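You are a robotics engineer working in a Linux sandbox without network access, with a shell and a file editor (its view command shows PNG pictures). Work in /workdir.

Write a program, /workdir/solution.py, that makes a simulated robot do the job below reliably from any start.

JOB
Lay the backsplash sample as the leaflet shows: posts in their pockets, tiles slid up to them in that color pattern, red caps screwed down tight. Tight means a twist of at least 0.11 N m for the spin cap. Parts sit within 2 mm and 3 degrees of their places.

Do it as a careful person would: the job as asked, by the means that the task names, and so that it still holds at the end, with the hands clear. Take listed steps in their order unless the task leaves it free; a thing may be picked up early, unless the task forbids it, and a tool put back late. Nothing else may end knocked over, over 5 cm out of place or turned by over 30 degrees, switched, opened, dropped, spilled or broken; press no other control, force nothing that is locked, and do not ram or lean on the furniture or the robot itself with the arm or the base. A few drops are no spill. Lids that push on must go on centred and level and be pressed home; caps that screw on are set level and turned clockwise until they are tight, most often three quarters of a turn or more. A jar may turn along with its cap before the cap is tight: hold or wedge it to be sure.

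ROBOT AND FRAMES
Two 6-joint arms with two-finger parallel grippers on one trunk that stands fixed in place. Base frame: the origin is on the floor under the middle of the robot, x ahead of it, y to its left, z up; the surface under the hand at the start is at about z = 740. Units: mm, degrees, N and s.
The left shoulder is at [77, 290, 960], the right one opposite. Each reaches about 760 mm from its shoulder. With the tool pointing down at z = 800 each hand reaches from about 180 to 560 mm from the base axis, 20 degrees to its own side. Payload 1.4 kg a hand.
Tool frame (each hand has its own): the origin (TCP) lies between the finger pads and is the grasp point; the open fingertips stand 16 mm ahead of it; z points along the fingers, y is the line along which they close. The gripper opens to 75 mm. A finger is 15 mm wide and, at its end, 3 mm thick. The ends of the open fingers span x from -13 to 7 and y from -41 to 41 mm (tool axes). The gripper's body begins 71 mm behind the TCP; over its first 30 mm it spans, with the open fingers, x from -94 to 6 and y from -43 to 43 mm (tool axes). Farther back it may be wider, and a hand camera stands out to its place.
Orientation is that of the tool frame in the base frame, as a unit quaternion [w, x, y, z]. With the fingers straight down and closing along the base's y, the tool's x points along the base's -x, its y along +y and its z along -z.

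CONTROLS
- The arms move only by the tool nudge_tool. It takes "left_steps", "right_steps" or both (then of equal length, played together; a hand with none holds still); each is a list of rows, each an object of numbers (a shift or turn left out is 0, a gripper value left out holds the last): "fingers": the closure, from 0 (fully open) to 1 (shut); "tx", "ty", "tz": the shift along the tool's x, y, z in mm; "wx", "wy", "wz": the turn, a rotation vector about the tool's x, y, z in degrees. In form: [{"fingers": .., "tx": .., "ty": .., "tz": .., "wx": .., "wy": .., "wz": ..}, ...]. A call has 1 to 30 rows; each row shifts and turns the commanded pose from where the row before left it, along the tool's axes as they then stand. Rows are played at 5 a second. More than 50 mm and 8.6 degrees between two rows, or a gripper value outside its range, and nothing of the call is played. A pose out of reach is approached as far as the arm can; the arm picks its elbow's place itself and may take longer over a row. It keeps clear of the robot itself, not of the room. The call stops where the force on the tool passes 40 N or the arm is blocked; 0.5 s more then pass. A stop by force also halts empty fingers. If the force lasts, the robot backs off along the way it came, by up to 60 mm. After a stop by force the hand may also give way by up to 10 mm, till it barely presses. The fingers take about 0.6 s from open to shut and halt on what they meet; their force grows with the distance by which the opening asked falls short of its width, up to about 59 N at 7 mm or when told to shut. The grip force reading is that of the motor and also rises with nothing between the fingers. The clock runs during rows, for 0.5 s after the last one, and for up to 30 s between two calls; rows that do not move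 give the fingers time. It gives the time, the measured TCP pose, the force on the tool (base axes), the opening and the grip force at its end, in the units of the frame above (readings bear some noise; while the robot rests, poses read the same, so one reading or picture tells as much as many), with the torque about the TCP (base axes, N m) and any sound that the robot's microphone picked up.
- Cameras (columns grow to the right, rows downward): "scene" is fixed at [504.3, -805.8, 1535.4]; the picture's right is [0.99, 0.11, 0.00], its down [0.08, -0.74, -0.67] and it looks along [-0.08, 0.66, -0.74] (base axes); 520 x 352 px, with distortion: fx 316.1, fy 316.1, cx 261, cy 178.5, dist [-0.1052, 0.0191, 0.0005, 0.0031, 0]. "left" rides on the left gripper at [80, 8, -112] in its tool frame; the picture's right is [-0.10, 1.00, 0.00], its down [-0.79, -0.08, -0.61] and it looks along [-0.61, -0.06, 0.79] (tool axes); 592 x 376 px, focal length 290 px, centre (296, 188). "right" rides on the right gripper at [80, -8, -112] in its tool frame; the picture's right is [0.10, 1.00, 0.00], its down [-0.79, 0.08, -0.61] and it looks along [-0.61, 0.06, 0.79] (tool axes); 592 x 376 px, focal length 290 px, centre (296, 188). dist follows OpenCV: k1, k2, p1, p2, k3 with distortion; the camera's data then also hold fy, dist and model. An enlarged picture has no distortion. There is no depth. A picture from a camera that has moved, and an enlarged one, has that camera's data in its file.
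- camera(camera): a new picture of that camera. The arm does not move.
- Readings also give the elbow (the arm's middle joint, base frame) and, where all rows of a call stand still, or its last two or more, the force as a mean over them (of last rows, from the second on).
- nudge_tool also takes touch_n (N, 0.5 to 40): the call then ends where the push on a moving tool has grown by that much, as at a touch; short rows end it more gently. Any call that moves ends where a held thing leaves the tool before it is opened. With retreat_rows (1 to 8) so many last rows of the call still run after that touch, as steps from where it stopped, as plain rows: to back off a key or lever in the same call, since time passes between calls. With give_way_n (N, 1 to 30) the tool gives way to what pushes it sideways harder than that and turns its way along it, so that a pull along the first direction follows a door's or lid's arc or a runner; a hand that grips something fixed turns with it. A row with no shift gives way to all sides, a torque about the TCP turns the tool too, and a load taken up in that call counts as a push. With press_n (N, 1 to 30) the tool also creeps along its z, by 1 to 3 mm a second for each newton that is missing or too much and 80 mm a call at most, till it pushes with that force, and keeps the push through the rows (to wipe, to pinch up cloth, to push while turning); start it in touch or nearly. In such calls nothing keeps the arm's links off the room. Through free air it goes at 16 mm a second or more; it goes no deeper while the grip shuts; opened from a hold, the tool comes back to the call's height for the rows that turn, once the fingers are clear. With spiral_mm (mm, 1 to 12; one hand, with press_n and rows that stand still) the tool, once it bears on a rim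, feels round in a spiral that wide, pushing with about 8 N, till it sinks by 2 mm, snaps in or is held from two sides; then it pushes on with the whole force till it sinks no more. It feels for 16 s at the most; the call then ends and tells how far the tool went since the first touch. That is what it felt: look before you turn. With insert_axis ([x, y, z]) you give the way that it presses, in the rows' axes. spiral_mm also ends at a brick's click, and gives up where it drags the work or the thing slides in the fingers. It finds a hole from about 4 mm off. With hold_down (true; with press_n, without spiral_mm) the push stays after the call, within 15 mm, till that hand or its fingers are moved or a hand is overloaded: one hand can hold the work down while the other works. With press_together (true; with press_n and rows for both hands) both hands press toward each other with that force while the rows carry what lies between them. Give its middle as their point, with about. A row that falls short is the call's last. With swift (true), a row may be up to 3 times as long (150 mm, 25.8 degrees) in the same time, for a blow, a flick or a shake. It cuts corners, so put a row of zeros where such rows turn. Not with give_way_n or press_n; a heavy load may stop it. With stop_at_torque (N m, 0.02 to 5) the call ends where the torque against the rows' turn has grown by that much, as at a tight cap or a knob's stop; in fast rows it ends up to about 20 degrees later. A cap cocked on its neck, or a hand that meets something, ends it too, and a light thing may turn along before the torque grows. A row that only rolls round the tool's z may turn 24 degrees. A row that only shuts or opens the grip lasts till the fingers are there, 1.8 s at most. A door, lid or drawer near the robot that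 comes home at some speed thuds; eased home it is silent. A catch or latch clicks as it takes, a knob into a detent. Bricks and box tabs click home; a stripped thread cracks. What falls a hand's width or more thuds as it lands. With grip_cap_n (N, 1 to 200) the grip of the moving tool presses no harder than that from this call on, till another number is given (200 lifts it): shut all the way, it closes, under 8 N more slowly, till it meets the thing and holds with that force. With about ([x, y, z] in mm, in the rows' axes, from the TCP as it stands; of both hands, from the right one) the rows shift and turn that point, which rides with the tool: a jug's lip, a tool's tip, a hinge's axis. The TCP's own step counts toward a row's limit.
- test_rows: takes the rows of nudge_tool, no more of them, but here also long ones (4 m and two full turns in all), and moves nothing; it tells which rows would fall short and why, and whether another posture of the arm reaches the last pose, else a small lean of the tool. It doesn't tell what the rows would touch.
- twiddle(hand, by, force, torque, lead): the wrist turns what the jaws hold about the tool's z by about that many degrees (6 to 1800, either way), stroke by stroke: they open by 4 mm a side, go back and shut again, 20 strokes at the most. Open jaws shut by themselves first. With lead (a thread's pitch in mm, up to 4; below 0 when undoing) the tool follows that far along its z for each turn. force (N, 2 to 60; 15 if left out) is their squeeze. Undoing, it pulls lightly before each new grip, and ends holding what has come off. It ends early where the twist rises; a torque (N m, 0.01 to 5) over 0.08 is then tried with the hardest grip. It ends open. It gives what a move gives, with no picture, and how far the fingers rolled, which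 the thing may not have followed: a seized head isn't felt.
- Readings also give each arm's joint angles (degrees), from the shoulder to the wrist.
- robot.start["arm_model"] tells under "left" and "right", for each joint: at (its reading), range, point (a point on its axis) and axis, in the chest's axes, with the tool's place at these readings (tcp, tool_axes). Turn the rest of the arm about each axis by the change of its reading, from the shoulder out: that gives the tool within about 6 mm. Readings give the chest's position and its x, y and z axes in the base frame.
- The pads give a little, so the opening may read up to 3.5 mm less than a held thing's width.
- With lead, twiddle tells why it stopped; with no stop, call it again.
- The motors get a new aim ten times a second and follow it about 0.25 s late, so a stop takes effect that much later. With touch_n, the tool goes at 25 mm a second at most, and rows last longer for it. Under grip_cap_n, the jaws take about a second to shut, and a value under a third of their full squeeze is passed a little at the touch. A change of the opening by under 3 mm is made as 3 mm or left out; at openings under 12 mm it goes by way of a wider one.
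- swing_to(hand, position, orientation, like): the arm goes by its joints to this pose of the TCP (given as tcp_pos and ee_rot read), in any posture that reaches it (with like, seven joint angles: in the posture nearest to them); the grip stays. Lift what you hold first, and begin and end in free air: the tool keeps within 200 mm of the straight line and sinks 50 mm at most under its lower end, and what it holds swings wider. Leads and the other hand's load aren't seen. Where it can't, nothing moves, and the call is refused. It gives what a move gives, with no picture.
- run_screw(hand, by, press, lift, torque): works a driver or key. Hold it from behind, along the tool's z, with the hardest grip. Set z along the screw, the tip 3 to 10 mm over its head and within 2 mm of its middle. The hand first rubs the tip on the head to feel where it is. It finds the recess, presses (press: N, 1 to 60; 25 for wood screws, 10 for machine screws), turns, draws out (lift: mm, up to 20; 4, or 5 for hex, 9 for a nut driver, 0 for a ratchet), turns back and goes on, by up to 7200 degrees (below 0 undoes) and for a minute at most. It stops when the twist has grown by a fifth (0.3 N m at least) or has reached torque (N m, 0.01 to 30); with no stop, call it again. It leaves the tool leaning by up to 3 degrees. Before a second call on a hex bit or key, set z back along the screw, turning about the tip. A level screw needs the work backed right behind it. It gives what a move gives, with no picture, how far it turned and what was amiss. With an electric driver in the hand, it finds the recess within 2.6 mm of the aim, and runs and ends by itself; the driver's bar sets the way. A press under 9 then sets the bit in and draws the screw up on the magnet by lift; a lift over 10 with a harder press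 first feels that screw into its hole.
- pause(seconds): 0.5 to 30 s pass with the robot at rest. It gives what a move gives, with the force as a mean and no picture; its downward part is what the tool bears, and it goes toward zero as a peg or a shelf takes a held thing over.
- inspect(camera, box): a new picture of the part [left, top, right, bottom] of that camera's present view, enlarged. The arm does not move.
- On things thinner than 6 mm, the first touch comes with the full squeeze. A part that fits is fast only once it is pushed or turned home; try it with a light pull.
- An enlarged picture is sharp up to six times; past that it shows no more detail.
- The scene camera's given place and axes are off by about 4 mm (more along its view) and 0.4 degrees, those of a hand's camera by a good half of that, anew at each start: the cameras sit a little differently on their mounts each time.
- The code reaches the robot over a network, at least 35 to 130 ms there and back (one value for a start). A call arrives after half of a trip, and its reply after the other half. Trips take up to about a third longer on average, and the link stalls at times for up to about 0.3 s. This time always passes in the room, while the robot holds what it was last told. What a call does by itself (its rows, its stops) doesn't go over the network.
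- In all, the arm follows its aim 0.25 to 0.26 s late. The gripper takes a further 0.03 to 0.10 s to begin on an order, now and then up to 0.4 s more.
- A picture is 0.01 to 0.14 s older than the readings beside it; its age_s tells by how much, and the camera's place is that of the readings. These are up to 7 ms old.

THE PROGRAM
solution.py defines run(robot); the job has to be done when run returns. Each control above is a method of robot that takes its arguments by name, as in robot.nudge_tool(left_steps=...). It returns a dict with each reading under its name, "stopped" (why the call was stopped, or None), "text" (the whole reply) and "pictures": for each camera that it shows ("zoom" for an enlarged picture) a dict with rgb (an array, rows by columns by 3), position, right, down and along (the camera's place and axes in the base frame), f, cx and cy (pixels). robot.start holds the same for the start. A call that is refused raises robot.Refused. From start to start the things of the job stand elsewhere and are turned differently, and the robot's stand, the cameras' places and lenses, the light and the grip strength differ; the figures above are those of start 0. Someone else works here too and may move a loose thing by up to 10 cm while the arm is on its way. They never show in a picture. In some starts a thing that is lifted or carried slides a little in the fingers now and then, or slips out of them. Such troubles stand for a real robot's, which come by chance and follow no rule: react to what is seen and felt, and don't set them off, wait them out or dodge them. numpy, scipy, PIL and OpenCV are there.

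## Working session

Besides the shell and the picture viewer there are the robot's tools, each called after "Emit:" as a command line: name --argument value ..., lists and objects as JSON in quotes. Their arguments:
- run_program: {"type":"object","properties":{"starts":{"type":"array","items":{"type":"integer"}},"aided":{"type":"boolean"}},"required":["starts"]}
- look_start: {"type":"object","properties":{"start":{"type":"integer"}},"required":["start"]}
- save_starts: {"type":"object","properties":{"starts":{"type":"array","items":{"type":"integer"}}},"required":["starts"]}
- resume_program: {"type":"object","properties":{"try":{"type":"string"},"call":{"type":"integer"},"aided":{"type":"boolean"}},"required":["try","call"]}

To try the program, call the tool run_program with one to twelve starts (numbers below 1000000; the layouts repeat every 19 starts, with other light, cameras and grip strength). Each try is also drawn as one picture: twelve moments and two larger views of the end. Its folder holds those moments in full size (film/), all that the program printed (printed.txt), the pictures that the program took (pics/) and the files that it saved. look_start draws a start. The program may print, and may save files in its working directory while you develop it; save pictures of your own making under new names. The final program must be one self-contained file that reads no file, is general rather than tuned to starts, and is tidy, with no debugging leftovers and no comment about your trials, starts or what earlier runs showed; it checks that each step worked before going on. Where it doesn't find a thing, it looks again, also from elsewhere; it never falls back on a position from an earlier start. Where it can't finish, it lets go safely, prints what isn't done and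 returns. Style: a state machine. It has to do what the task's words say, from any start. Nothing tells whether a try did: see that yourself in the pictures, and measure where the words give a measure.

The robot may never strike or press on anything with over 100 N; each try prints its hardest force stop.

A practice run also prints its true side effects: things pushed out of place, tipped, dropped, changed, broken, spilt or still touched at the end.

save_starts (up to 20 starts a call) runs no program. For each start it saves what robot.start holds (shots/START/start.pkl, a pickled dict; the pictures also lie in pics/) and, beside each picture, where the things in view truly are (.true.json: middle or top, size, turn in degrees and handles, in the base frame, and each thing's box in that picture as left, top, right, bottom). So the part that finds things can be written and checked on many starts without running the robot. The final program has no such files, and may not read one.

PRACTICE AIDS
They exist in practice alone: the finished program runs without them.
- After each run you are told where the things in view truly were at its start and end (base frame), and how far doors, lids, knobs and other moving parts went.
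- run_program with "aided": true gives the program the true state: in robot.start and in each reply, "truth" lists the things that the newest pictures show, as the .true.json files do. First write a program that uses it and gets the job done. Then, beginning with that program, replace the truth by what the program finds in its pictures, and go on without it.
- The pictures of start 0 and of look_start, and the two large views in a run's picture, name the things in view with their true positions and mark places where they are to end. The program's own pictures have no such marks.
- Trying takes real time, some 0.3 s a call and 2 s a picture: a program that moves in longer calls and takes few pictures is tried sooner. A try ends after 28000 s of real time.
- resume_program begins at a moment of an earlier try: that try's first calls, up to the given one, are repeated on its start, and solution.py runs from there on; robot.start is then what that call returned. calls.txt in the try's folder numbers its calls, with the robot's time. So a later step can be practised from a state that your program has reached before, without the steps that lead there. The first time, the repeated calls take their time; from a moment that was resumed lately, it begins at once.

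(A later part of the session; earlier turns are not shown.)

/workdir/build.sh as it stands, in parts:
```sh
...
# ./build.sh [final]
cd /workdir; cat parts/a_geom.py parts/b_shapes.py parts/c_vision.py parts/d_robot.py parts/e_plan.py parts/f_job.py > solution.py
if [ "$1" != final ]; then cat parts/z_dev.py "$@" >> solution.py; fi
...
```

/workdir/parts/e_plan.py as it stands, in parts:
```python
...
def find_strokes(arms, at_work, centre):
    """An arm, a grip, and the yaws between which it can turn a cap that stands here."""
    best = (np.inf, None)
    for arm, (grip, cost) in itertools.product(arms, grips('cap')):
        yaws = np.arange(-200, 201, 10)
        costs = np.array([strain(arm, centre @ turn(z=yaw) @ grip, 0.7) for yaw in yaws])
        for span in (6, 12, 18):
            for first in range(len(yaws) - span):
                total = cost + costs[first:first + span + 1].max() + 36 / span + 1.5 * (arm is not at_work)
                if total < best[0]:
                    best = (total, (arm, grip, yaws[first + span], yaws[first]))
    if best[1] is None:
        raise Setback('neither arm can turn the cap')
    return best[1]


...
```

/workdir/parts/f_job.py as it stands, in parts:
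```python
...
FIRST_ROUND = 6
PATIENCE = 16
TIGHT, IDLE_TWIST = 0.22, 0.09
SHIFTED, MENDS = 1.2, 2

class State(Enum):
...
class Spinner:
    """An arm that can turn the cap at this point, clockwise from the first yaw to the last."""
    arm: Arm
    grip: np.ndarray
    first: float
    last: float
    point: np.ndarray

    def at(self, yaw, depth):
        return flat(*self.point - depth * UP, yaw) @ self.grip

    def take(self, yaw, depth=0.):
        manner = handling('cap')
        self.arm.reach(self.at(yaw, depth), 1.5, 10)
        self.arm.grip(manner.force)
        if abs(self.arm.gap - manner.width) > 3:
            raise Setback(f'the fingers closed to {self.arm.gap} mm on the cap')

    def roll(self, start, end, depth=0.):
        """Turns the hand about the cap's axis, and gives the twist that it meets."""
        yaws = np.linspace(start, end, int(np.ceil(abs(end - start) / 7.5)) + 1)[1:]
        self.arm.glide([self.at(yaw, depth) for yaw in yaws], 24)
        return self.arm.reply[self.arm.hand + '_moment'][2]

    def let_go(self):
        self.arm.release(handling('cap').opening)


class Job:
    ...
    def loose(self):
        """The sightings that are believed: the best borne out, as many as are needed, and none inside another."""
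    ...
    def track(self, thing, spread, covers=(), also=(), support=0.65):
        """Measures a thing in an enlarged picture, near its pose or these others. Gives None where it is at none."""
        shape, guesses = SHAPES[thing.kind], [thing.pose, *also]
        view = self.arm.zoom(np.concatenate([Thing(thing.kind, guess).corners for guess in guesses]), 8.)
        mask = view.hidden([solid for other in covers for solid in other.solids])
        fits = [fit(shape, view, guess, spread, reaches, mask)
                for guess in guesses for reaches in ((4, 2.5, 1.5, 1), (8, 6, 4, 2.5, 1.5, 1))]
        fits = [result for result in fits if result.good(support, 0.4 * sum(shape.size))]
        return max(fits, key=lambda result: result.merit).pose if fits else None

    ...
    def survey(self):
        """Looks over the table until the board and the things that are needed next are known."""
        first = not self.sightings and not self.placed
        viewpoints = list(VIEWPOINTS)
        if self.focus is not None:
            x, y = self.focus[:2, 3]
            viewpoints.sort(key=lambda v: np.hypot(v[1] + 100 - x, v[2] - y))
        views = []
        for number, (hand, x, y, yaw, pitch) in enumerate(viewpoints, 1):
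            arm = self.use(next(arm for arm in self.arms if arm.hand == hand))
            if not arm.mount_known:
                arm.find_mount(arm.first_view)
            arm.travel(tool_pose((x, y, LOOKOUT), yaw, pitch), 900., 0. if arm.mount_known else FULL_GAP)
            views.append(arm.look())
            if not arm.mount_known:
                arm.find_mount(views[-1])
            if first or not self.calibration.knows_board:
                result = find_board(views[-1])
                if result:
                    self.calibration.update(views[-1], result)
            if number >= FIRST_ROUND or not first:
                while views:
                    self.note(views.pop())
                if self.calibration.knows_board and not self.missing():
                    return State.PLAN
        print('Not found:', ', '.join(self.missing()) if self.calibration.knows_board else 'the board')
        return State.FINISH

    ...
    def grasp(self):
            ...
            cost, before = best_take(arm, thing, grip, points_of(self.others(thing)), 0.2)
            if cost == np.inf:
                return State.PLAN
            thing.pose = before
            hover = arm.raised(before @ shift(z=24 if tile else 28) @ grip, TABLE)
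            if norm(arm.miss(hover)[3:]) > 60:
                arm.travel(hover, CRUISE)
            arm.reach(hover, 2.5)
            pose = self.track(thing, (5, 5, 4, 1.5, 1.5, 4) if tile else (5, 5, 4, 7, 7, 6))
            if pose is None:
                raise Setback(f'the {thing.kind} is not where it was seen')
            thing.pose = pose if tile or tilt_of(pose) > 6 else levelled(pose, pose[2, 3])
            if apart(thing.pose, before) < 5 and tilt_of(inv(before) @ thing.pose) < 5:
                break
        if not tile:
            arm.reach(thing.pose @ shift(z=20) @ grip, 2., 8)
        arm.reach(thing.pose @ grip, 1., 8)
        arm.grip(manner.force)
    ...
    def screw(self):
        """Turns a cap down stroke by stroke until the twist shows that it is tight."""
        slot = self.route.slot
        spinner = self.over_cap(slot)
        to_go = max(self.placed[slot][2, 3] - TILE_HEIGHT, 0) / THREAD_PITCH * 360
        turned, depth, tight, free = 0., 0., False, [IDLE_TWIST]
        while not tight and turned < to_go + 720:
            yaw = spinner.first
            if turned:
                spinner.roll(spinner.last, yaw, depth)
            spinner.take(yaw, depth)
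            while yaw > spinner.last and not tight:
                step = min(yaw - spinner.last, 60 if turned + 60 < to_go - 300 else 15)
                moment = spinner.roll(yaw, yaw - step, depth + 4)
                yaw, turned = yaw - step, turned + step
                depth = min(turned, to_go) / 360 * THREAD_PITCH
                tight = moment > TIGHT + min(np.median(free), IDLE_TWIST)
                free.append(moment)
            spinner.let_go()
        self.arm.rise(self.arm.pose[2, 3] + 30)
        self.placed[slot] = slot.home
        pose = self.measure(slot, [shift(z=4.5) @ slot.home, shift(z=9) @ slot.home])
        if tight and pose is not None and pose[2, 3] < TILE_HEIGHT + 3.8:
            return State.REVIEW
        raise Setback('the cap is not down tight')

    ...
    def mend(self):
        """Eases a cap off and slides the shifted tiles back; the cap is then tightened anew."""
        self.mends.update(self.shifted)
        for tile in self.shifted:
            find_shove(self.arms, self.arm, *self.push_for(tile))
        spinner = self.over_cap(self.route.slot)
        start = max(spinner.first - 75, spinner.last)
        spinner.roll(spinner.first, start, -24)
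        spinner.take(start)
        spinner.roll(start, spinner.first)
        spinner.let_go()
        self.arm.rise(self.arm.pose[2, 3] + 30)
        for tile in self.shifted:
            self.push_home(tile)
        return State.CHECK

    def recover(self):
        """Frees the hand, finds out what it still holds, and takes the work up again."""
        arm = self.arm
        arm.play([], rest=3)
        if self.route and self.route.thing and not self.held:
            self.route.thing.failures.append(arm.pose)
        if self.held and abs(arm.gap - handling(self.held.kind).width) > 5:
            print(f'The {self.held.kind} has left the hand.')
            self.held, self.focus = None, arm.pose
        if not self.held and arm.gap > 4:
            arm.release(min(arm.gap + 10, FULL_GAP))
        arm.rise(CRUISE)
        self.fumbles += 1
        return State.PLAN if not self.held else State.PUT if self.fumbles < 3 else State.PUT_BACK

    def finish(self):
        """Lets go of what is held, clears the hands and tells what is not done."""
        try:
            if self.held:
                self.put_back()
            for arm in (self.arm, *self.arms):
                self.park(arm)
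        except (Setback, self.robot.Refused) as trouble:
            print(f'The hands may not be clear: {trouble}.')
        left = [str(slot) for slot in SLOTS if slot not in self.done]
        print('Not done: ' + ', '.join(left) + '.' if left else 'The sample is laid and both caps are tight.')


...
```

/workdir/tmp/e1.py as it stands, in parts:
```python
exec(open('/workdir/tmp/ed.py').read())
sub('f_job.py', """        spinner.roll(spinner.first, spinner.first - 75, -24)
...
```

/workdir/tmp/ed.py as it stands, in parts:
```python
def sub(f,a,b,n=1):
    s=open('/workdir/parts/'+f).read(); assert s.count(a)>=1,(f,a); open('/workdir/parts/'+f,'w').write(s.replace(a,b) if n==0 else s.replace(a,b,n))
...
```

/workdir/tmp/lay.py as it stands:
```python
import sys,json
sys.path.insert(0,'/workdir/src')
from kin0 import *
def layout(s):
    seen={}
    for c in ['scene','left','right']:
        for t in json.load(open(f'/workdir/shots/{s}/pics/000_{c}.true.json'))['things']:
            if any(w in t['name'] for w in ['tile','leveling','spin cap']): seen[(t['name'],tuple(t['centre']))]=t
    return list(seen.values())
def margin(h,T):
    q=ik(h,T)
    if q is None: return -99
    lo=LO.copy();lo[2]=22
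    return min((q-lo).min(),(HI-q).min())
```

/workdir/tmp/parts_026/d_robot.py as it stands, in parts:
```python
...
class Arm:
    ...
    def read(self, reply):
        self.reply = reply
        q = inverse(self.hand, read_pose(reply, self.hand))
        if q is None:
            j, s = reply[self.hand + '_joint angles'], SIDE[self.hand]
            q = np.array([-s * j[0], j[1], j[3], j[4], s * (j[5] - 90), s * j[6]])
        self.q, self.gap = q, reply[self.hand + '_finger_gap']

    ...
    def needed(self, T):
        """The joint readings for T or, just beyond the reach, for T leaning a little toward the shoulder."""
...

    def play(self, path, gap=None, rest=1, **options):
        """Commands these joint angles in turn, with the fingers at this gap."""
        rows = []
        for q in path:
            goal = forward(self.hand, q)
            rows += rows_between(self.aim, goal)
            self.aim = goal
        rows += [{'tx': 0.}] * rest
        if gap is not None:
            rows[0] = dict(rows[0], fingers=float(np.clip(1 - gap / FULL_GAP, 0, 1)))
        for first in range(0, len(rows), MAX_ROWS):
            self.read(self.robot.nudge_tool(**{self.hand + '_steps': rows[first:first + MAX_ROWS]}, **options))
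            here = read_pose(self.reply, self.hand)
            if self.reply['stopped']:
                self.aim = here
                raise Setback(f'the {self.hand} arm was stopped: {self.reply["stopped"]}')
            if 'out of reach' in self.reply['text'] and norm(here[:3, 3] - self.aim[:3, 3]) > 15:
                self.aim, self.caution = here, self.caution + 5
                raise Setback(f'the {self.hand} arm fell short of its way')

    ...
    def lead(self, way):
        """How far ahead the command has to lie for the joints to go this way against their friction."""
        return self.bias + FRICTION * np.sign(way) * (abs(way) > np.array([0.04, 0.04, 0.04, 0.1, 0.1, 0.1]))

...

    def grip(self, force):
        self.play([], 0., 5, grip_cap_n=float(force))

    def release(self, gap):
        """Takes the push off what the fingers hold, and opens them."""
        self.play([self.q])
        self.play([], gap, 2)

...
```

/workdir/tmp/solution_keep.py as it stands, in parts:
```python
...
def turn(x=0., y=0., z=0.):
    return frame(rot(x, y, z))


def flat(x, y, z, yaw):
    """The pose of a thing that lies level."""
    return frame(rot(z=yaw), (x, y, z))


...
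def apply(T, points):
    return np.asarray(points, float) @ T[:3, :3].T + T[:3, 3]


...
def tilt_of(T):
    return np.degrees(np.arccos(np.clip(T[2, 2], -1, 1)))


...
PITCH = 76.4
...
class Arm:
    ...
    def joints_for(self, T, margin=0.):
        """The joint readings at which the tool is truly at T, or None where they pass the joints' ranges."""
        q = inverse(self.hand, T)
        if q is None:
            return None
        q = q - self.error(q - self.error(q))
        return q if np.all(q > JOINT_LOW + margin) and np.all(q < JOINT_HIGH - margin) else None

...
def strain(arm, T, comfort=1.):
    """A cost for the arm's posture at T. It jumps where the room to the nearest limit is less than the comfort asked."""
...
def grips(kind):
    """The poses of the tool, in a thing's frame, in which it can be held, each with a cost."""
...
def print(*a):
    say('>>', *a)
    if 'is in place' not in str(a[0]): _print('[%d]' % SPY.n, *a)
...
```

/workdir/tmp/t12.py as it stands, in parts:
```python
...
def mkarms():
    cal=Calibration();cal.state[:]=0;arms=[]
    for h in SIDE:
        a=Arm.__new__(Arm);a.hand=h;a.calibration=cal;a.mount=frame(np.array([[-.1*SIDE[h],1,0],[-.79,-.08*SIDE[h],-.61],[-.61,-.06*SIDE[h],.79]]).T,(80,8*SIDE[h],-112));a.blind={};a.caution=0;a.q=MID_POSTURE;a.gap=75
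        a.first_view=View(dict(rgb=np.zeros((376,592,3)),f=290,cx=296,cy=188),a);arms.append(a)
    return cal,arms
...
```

```bash
cd /workdir/tmp; cat t12.py | head -30; cat > t64.py <<'EOF'
from t12 import *
for s in range(19):
    cal,arms=mkarms();T=layout(s);b=[t for t in T if 'backer' in t['name']][0]
    cal.state[26:]=*b['centre'][:2],b['yaw'];cal.knows_board=True
    for x in (-PITCH,PITCH):
        centre=flat(*apply(cal.board,(x,0,13)),0);out=[]
        for span in (6,9,12,18):
            best=(np.inf,)
            for arm,(grip,cost) in itertools.product(arms,grips('cap')):
                yaws=np.arange(-200,201,10)
                costs=np.array([strain(arm,centre@turn(z=y)@grip,0.7) for y in yaws])
                for first in range(len(yaws)-span):
                    t=cost+costs[first:first+span+1].max()
                    if t<best[0]: best=(t,arm,grip,yaws[first:first+span+1])
            if len(best)>1:
                t,arm,grip,ys=best;e=[arm.joints_for(centre@turn(z=y)@grip)[2] for y in ys]
                out.append('%d: %s t%.0f c%.1f e%.0f/%.0f/%.0f'%(span*10,arm.hand[0],180-tilt_of(grip),t+36/span,e[-1],min(e),e[0]))
        print(s,*out,sep=' | ')
EOF
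python3 t64.py
```

```text
from off import *
from lay import layout
import time
def mkarms():
    cal=Calibration();cal.state[:]=0;arms=[]
    for h in SIDE:
        a=Arm.__new__(Arm);a.hand=h;a.calibration=cal;a.mount=frame(np.array([[-.1*SIDE[h],1,0],[-.79,-.08*SIDE[h],-.61],[-.61,-.06*SIDE[h],.79]]).T,(80,8*SIDE[h],-112));a.blind={};a.caution=0;a.q=MID_POSTURE;a.gap=75
        a.first_view=View(dict(rgb=np.zeros((376,592,3)),f=290,cx=296,cy=188),a);arms.append(a)
    return cal,arms
def sim(s):
    cal,arms=mkarms();T=layout(s);b=[t for t in T if 'backer' in t['name']][0]
    cal.state[26:]=*b['centre'][:2],b['yaw'];cal.knows_board=True
    j=Job.__new__(Job);j.calibration=cal;j.arms=arms;j.arm=arms[0];j.placed={};j.done=set();j.tries=0;j.sightings=[];j.vacated=[]
    for t in T:
        k={'leveling post':'post','spin cap':'cap'}.get(t['name'],t['name'])
        if k in SHAPES: j.sightings.append(Thing(k,flat(*t['centre'][:2],t['centre'][2]-t['size'][2]/2,t['yaw']),100))
    if s==3: j.sightings.append(Thing('post',flat(197,212,743,30),100))
    out=[];t0=time.time()
    while True:
        try: st=j.plan()
        except Setback as e: out.append(str(e));break
        if st is not State.APPROACH: out.append(st.name);break
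        r=j.route;k=r.thing.kind;nm=k[0]+(k.split()[1][0] if ' ' in k else '')
        if r.draw:
            a,g,t=find_shove(arms,j.arm,toward_robot(r.thing),r.draw+3,points_of(j.others(r.thing)));find_vantage(arms,a,r.thing,82)
            out.append('%s:draw%d(%d,g%d)'%(nm,r.draw,180-tilt_of(t),g));r.thing.pose=shift(*toward_robot(r.thing)[:3,0]*r.draw)@r.thing.pose;continue
        j.vacated+=[r.thing.pose[:3,3]]*k.endswith('tile');j.arm=r.arm;c,way=best_put(r.arm,k,r.grip,j.board,r.ways,points_of([o for o in j.others(r.thing) if k!='cap' or o.kind!='post']),.4)
        d='%s:%s%.0f p%.0f'%(nm,r.arm.hand[0].upper(),r.cost,np.degrees(np.arcsin(r.grip[2,0])))+(' l%.0f'%tilt_of(way[-1]) if tilt_of(way[-1])>1 else '')
        if r.aside: r.thing.pose=j.board@shift(z=3)@way[-1];d+=' ASIDE'
        else:
0 | 60: l t0 c6.0 e62/62/77 | 90: l t0 c4.0 e61/61/77 | 120: l t0 c3.0 e65/61/77 | 180: l t0 c2.0 e79/61/80
0 | 60: r t0 c6.0 e92/92/103 | 90: r t0 c4.0 e90/90/103 | 120: r t0 c3.0 e92/90/103 | 180: r t0 c2.0 e104/90/103
1 | 60: r t0 c6.0 e68/68/83 | 90: r t0 c4.0 e65/65/83 | 120: r t0 c3.0 e68/65/83 | 180: r t0 c2.0 e83/65/83
1 | 60: r t0 c6.0 e103/103/113 | 90: r t0 c4.0 e103/103/113 | 120: r t0 c3.0 e105/103/113 | 180: r t0 c2.0 e114/103/115
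2 | 60: r t0 c6.3 e71/52/52 | 90: r t0 c4.6 e74/48/48 | 120: r t0 c3.6 e49/47/73 | 180: r t0 c2.6 e68/47/73
2 | 60: l t0 c6.0 e65/65/81 | 90: l t0 c4.0 e63/63/81 | 120: l t0 c3.0 e66/63/81 | 180: l t0 c2.1 e82/63/81
3 | 60: r t0 c6.0 e121/121/129 | 90: r t0 c4.0 e120/120/129 | 120: r t0 c3.0 e122/120/129 | 180: r t0 c2.1 e129/120/131
3 | 60: l t0 c6.0 e60/60/75 | 90: l t0 c4.0 e58/58/75 | 120: l t0 c3.0 e62/58/75 | 180: r t0 c2.0 e116/105/117
4 | 60: r t25 c8.1 e60/58/58 | 90: r t25 c6.4 e51/51/54 | 120: r t25 c6.5 e44/38/38
4 | 60: r t10 c7.5 e48/48/48 | 90: r t10 c5.5 e47/47/47 | 120: r t10 c4.5 e47/47/47 | 180: r t10 c3.9 e47/47/47
5 | 60: r t0 c6.0 e102/102/112 | 90: r t0 c4.0 e101/101/112 | 120: r t0 c3.0 e103/101/112 | 180: r t0 c2.1 e114/101/112
5 | 60: r t0 c6.0 e86/86/98 | 90: r t0 c4.0 e84/84/98 | 120: r t0 c3.0 e86/84/98 | 180: r t0 c2.0 e98/84/98
6 | 60: l t0 c6.0 e76/76/89 | 90: l t0 c4.0 e75/75/89 | 120: l t0 c3.0 e78/75/89 | 180: l t0 c2.2 e89/75/91
6 | 60: r t0 c6.0 e96/96/106 | 90: r t0 c4.0 e95/95/106 | 120: r t0 c3.0 e97/95/106 | 180: r t0 c2.1 e108/95/106
7 | 60: r t10 c7.1 e52/52/52 | 90: r t10 c5.1 e52/52/52 | 120: r t10 c4.1 e52/52/52 | 180: r t10 c3.6 e51/51/51
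7 | 60: r t0 c6.0 e70/70/85 | 90: r t0 c4.0 e68/68/85 | 120: r t0 c3.0 e71/68/85 | 180: r t0 c2.0 e86/68/85
8 | 60: r t0 c6.0 e64/64/79 | 90: r t0 c4.0 e62/62/79 | 120: r t0 c3.0 e66/62/79 | 180: r t0 c2.2 e82/62/79
8 | 60: r t0 c6.6 e69/48/48 | 90: r t10 c4.8 e68/68/68 | 120: r t10 c3.8 e68/68/68 | 180: r t0 c3.1 e62/41/72
9 | 60: l t18 c7.6 e56/54/54 | 90: l t18 c5.9 e51/51/52 | 120: l t25 c5.2 e58/53/53
9 | 60: r t18 c7.8 e53/51/51 | 90: r t25 c6.1 e65/57/57 | 120: r t25 c5.5 e55/50/50
10 | 60: r t10 c6.8 e55/55/55 | 90: r t10 c4.8 e55/55/55 | 120: r t10 c3.8 e55/55/55 | 180: r t10 c3.2 e55/55/55
10 | 60: r t25 c8.1 e61/56/56 | 90: r t25 c6.5 e54/51/51 | 120: r t25 c6.4 e39/39/43
11 | 60: r t0 c6.0 e95/95/106 | 90: r t0 c4.0 e93/93/106 | 120: r t0 c3.0 e95/93/106 | 180: r t0 c2.0 e106/93/106
11 | 60: r t0 c6.0 e101/101/111 | 90: r t0 c4.0 e100/100/111 | 120: r t0 c3.0 e102/100/111 | 180: r t0 c2.1 e113/100/111
12 | 60: l t0 c6.0 e77/77/90 | 90: l t0 c4.0 e74/74/90 | 120: l t0 c3.0 e77/74/90 | 180: l t0 c2.0 e90/74/90
12 | 60: r t0 c6.0 e104/104/114 | 90: r t0 c4.0 e102/102/114 | 120: r t0 c3.0 e103/102/114 | 180: r t0 c2.0 e114/102/114
13 | 60: r t0 c6.0 e69/69/84 | 90: r t0 c4.0 e66/66/84 | 120: r t0 c3.0 e69/66/84 | 180: r t0 c2.0 e83/66/84
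13 | 60: r t0 c6.0 e84/84/97 | 90: r t0 c4.0 e83/83/97 | 120: r t0 c3.0 e85/83/97 | 180: r t0 c2.0 e97/83/97
14 | 60: r t0 c6.0 e94/94/105 | 90: r t0 c4.0 e92/92/105 | 120: r t0 c3.0 e94/92/105 | 180: r t0 c2.0 e105/92/105
14 | 60: l t0 c6.0 e82/82/95 | 90: l t0 c4.0 e80/80/95 | 120: l t0 c3.0 e82/80/95 | 180: l t0 c2.0 e94/80/95
15 | 60: r t0 c6.0 e100/100/110 | 90: r t0 c4.0 e99/99/110 | 120: r t0 c3.0 e101/99/110 | 180: r t0 c2.1 e112/99/110
15 | 60: r t10 c6.8 e55/55/55 | 90: r t10 c4.8 e55/55/55 | 120: r t10 c3.8 e55/55/55 | 180: r t10 c3.1 e55/55/55
16 | 60: l t0 c6.0 e58/58/75 | 90: l t0 c4.0 e57/57/75 | 120: l t0 c3.0 e61/57/75 | 180: r t0 c2.0 e90/75/91
16 | 60: r t18 c7.5 e62/56/56 | 90: r t18 c5.5 e57/56/56 | 120: r t18 c4.9 e50/50/53 | 180: r t10 c4.7 e37/37/37
17 | 60: l t25 c8.1 e55/54/54 | 90: l t25 c7.0 e44/44/50 | 120: l t25 c22.0 e33/32/32
17 | 60: r t10 c6.8 e59/58/58 | 90: r t10 c4.8 e59/58/58 | 120: r t10 c3.8 e58/58/58 | 180: r t10 c3.1 e58/58/58
18 | 60: r t0 c6.0 e78/78/90 | 90: r t0 c4.0 e76/76/90 | 120: r t0 c3.0 e79/76/90 | 180: r t0 c2.2 e90/76/93
18 | 60: r t10 c6.8 e62/61/61 | 90: r t10 c4.8 e62/61/61 | 120: r t10 c3.8 e62/61/61 | 180: r t10 c3.1 e61/61/61
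```

```bash
cd /workdir; cp -r parts tmp/parts_027; cat > tmp/e2.py <<'EOF'
exec(open('/workdir/tmp/ed.py').read())
sub('d_robot.py', '''    def play(self, path, gap=None, rest=1, **options):
        """Commands these joint angles in turn, with the fingers at this gap."""
        rows = []
''', '''    def play(self, path, gap=None, wait=0, rest=1, **options):
        """Commands these joint angles in turn, with the fingers at this gap and rows of standstill before and after."""
        rows = [{'tx': 0.}] * wait
''')
sub('d_robot.py', '''    def grip(self, force):
        self.play([], 0., 5, grip_cap_n=float(force))
''', '''    def grip(self, force, toward=None):
        """Shuts the fingers. With a pose given, the hand bears toward it as soon as they hold."""
        goals = [] if toward is None else [self.needed(toward)]
        self.play([q + self.lead(q - self.q) for q in goals], 0., wait=1, rest=4, grip_cap_n=float(force))
''')
sub('d_robot.py', "self.play([], gap, 2)", "self.play([], gap, rest=2)")
sub('f_job.py', '''    """An arm that can turn the cap at this point, clockwise from the first yaw to the last."""
''', '''    """An arm that can turn the cap at this point, clockwise from the first yaw to the last.

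    While it holds the cap it bears down on it, so that the post is never drawn out of its pocket.
    """
''')
sub('f_job.py', "self.arm.grip(manner.force)\n        if abs(self.arm.gap - manner.width) > 3:", "self.arm.grip(manner.force, self.at(yaw, depth + BEARING))\n        if abs(self.arm.gap - manner.width) > 3:")
sub('f_job.py', "depth + 4)", "depth + BEARING)")
sub('f_job.py', "spinner.roll(start, spinner.first)\n", "spinner.roll(start, spinner.first, BEARING)\n")
sub('f_job.py', "TIGHT, IDLE_TWIST = 0.22, 0.09\n", "TIGHT, IDLE_TWIST, BEARING = 0.22, 0.09, 5.\n")
sub('f_job.py', "for reaches in ((4, 2.5, 1.5, 1), (8, 6, 4, 2.5, 1.5, 1))]", "for reaches in ((2.5, 1.5, 1), (4, 2.5, 1.5, 1), (8, 6, 4, 2.5, 1.5, 1))]")
sub('f_job.py', """            pose = self.track(thing, (5, 5, 4, 1.5, 1.5, 4) if tile else (5, 5, 4, 7, 7, 6))
""", """            spread = (5, 5, 4, 1.5, 1.5, 4) if tile else (5, 5, 4, 7, 7, 6)
            pose = self.track(thing, spread, support=0.86 if thing.kind == 'post' else 0.65)
""")
sub('e_plan.py', "grip, 0.7) for yaw in yaws])\n        for span in (6, 12, 18):", "grip, 1.4) for yaw in yaws])\n        for span in (6, 9, 12, 18):")
sub('f_job.py', """        first = not self.sightings and not self.placed
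""", """        first = not self.sightings and not self.placed
        thorough = first or any(thing.failures for thing in self.loose())
""")
sub('f_job.py', "if number >= FIRST_ROUND or not first:", "if number >= FIRST_ROUND or not thorough:")
sub('f_job.py', """        if self.route and self.route.thing and not self.held:
            self.route.thing.failures.append(arm.pose)
""", """        wanted = self.route.thing if self.route and self.route.thing in self.sightings else None
        if wanted:
            wanted.failures.append(arm.pose)
""")
sub('f_job.py', """        return State.PLAN if not self.held else State.PUT if self.fumbles < 3 else State.PUT_BACK
""", """        if self.held:
            return State.PUT if self.fumbles < 3 else State.PUT_BACK
        if wanted and len(wanted.failures) % 2 == 0:
            self.focus = wanted.pose
            return State.SURVEY
        return State.PLAN
""")
EOF
python3 tmp/e2.py; rm tmp/force_mend; ./build.sh; cd tmp; python3 t51.py
```

```text
0 ['l0', 'r0', 'l0', 'l12', 'r0', 'tl0/180', 'tr0/180']
1 ['l22', 'r0', 'l0', 'l8', 'r0', 'tl0/180', 'tr0/180']
2 ['l20', 'l0', 'r8', 'l22', 'l0', 'tr0/180', 'tl0/180']
3 ['r0', 'l0', 'r0', 'l22', 'l0', 'tr0/180', 'tl0/180']
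4 ['l35', 'r16', 'l8', 'r0', 'r0', 'tl25/90', 'tr10/180']
5 ['r0', 'l16', 'r0', 'r0', 'r0', 'tr0/180', 'tr0/180']
6 ['l0', 'r0', 'l0', 'l0', 'l8', 'tl0/180', 'tl10/180']
7 ['r20', 'r0', 'l16', 'r0', 'r0', 'tr10/180', 'tr0/180']
8 ['r0', 'l16', 'r0', 'r8', 'l22', 'tr0/180', 'tl18/120']
9 ['l32', 'r32', 'l0', 'l24', 'r0', 'tl25/120', 'tr25/120']
10 ['r0', 'l20', 'r16', 'r24', 'l38', 'tr10/180', 'tr25/90']
11 ['r0', 'r0', 'l14', 'r0', 'r0', 'tr0/180', 'tr0/180']
12 ['l0', 'r0', 'l0', 'l0', 'l14', 'tl0/180', 'tr0/180']
13 ['r8', 'r0', 'l20', 'r0', 'r0', 'tr0/180', 'tr0/180']
14 ['l12', 'l0', 'r0', 'l12', 'l0', 'tr0/180', 'tl0/180']
15 ['l8', 'l34', 'r0', 'r0', 'r22', 'tr0/180', 'tr10/180']
16 ['l0', 'l32', 'l0', 'r0', 'r14', 'tl0/180', 'tr18/120']
17 ['l32', 'r23', 'l8', 'l24', 'r0', 'tl25/90', 'tr10/180']
18 ['r0', 'l8', 'r0', 'r8', 'l20', 'tr0/180', 'tr10/180']
```

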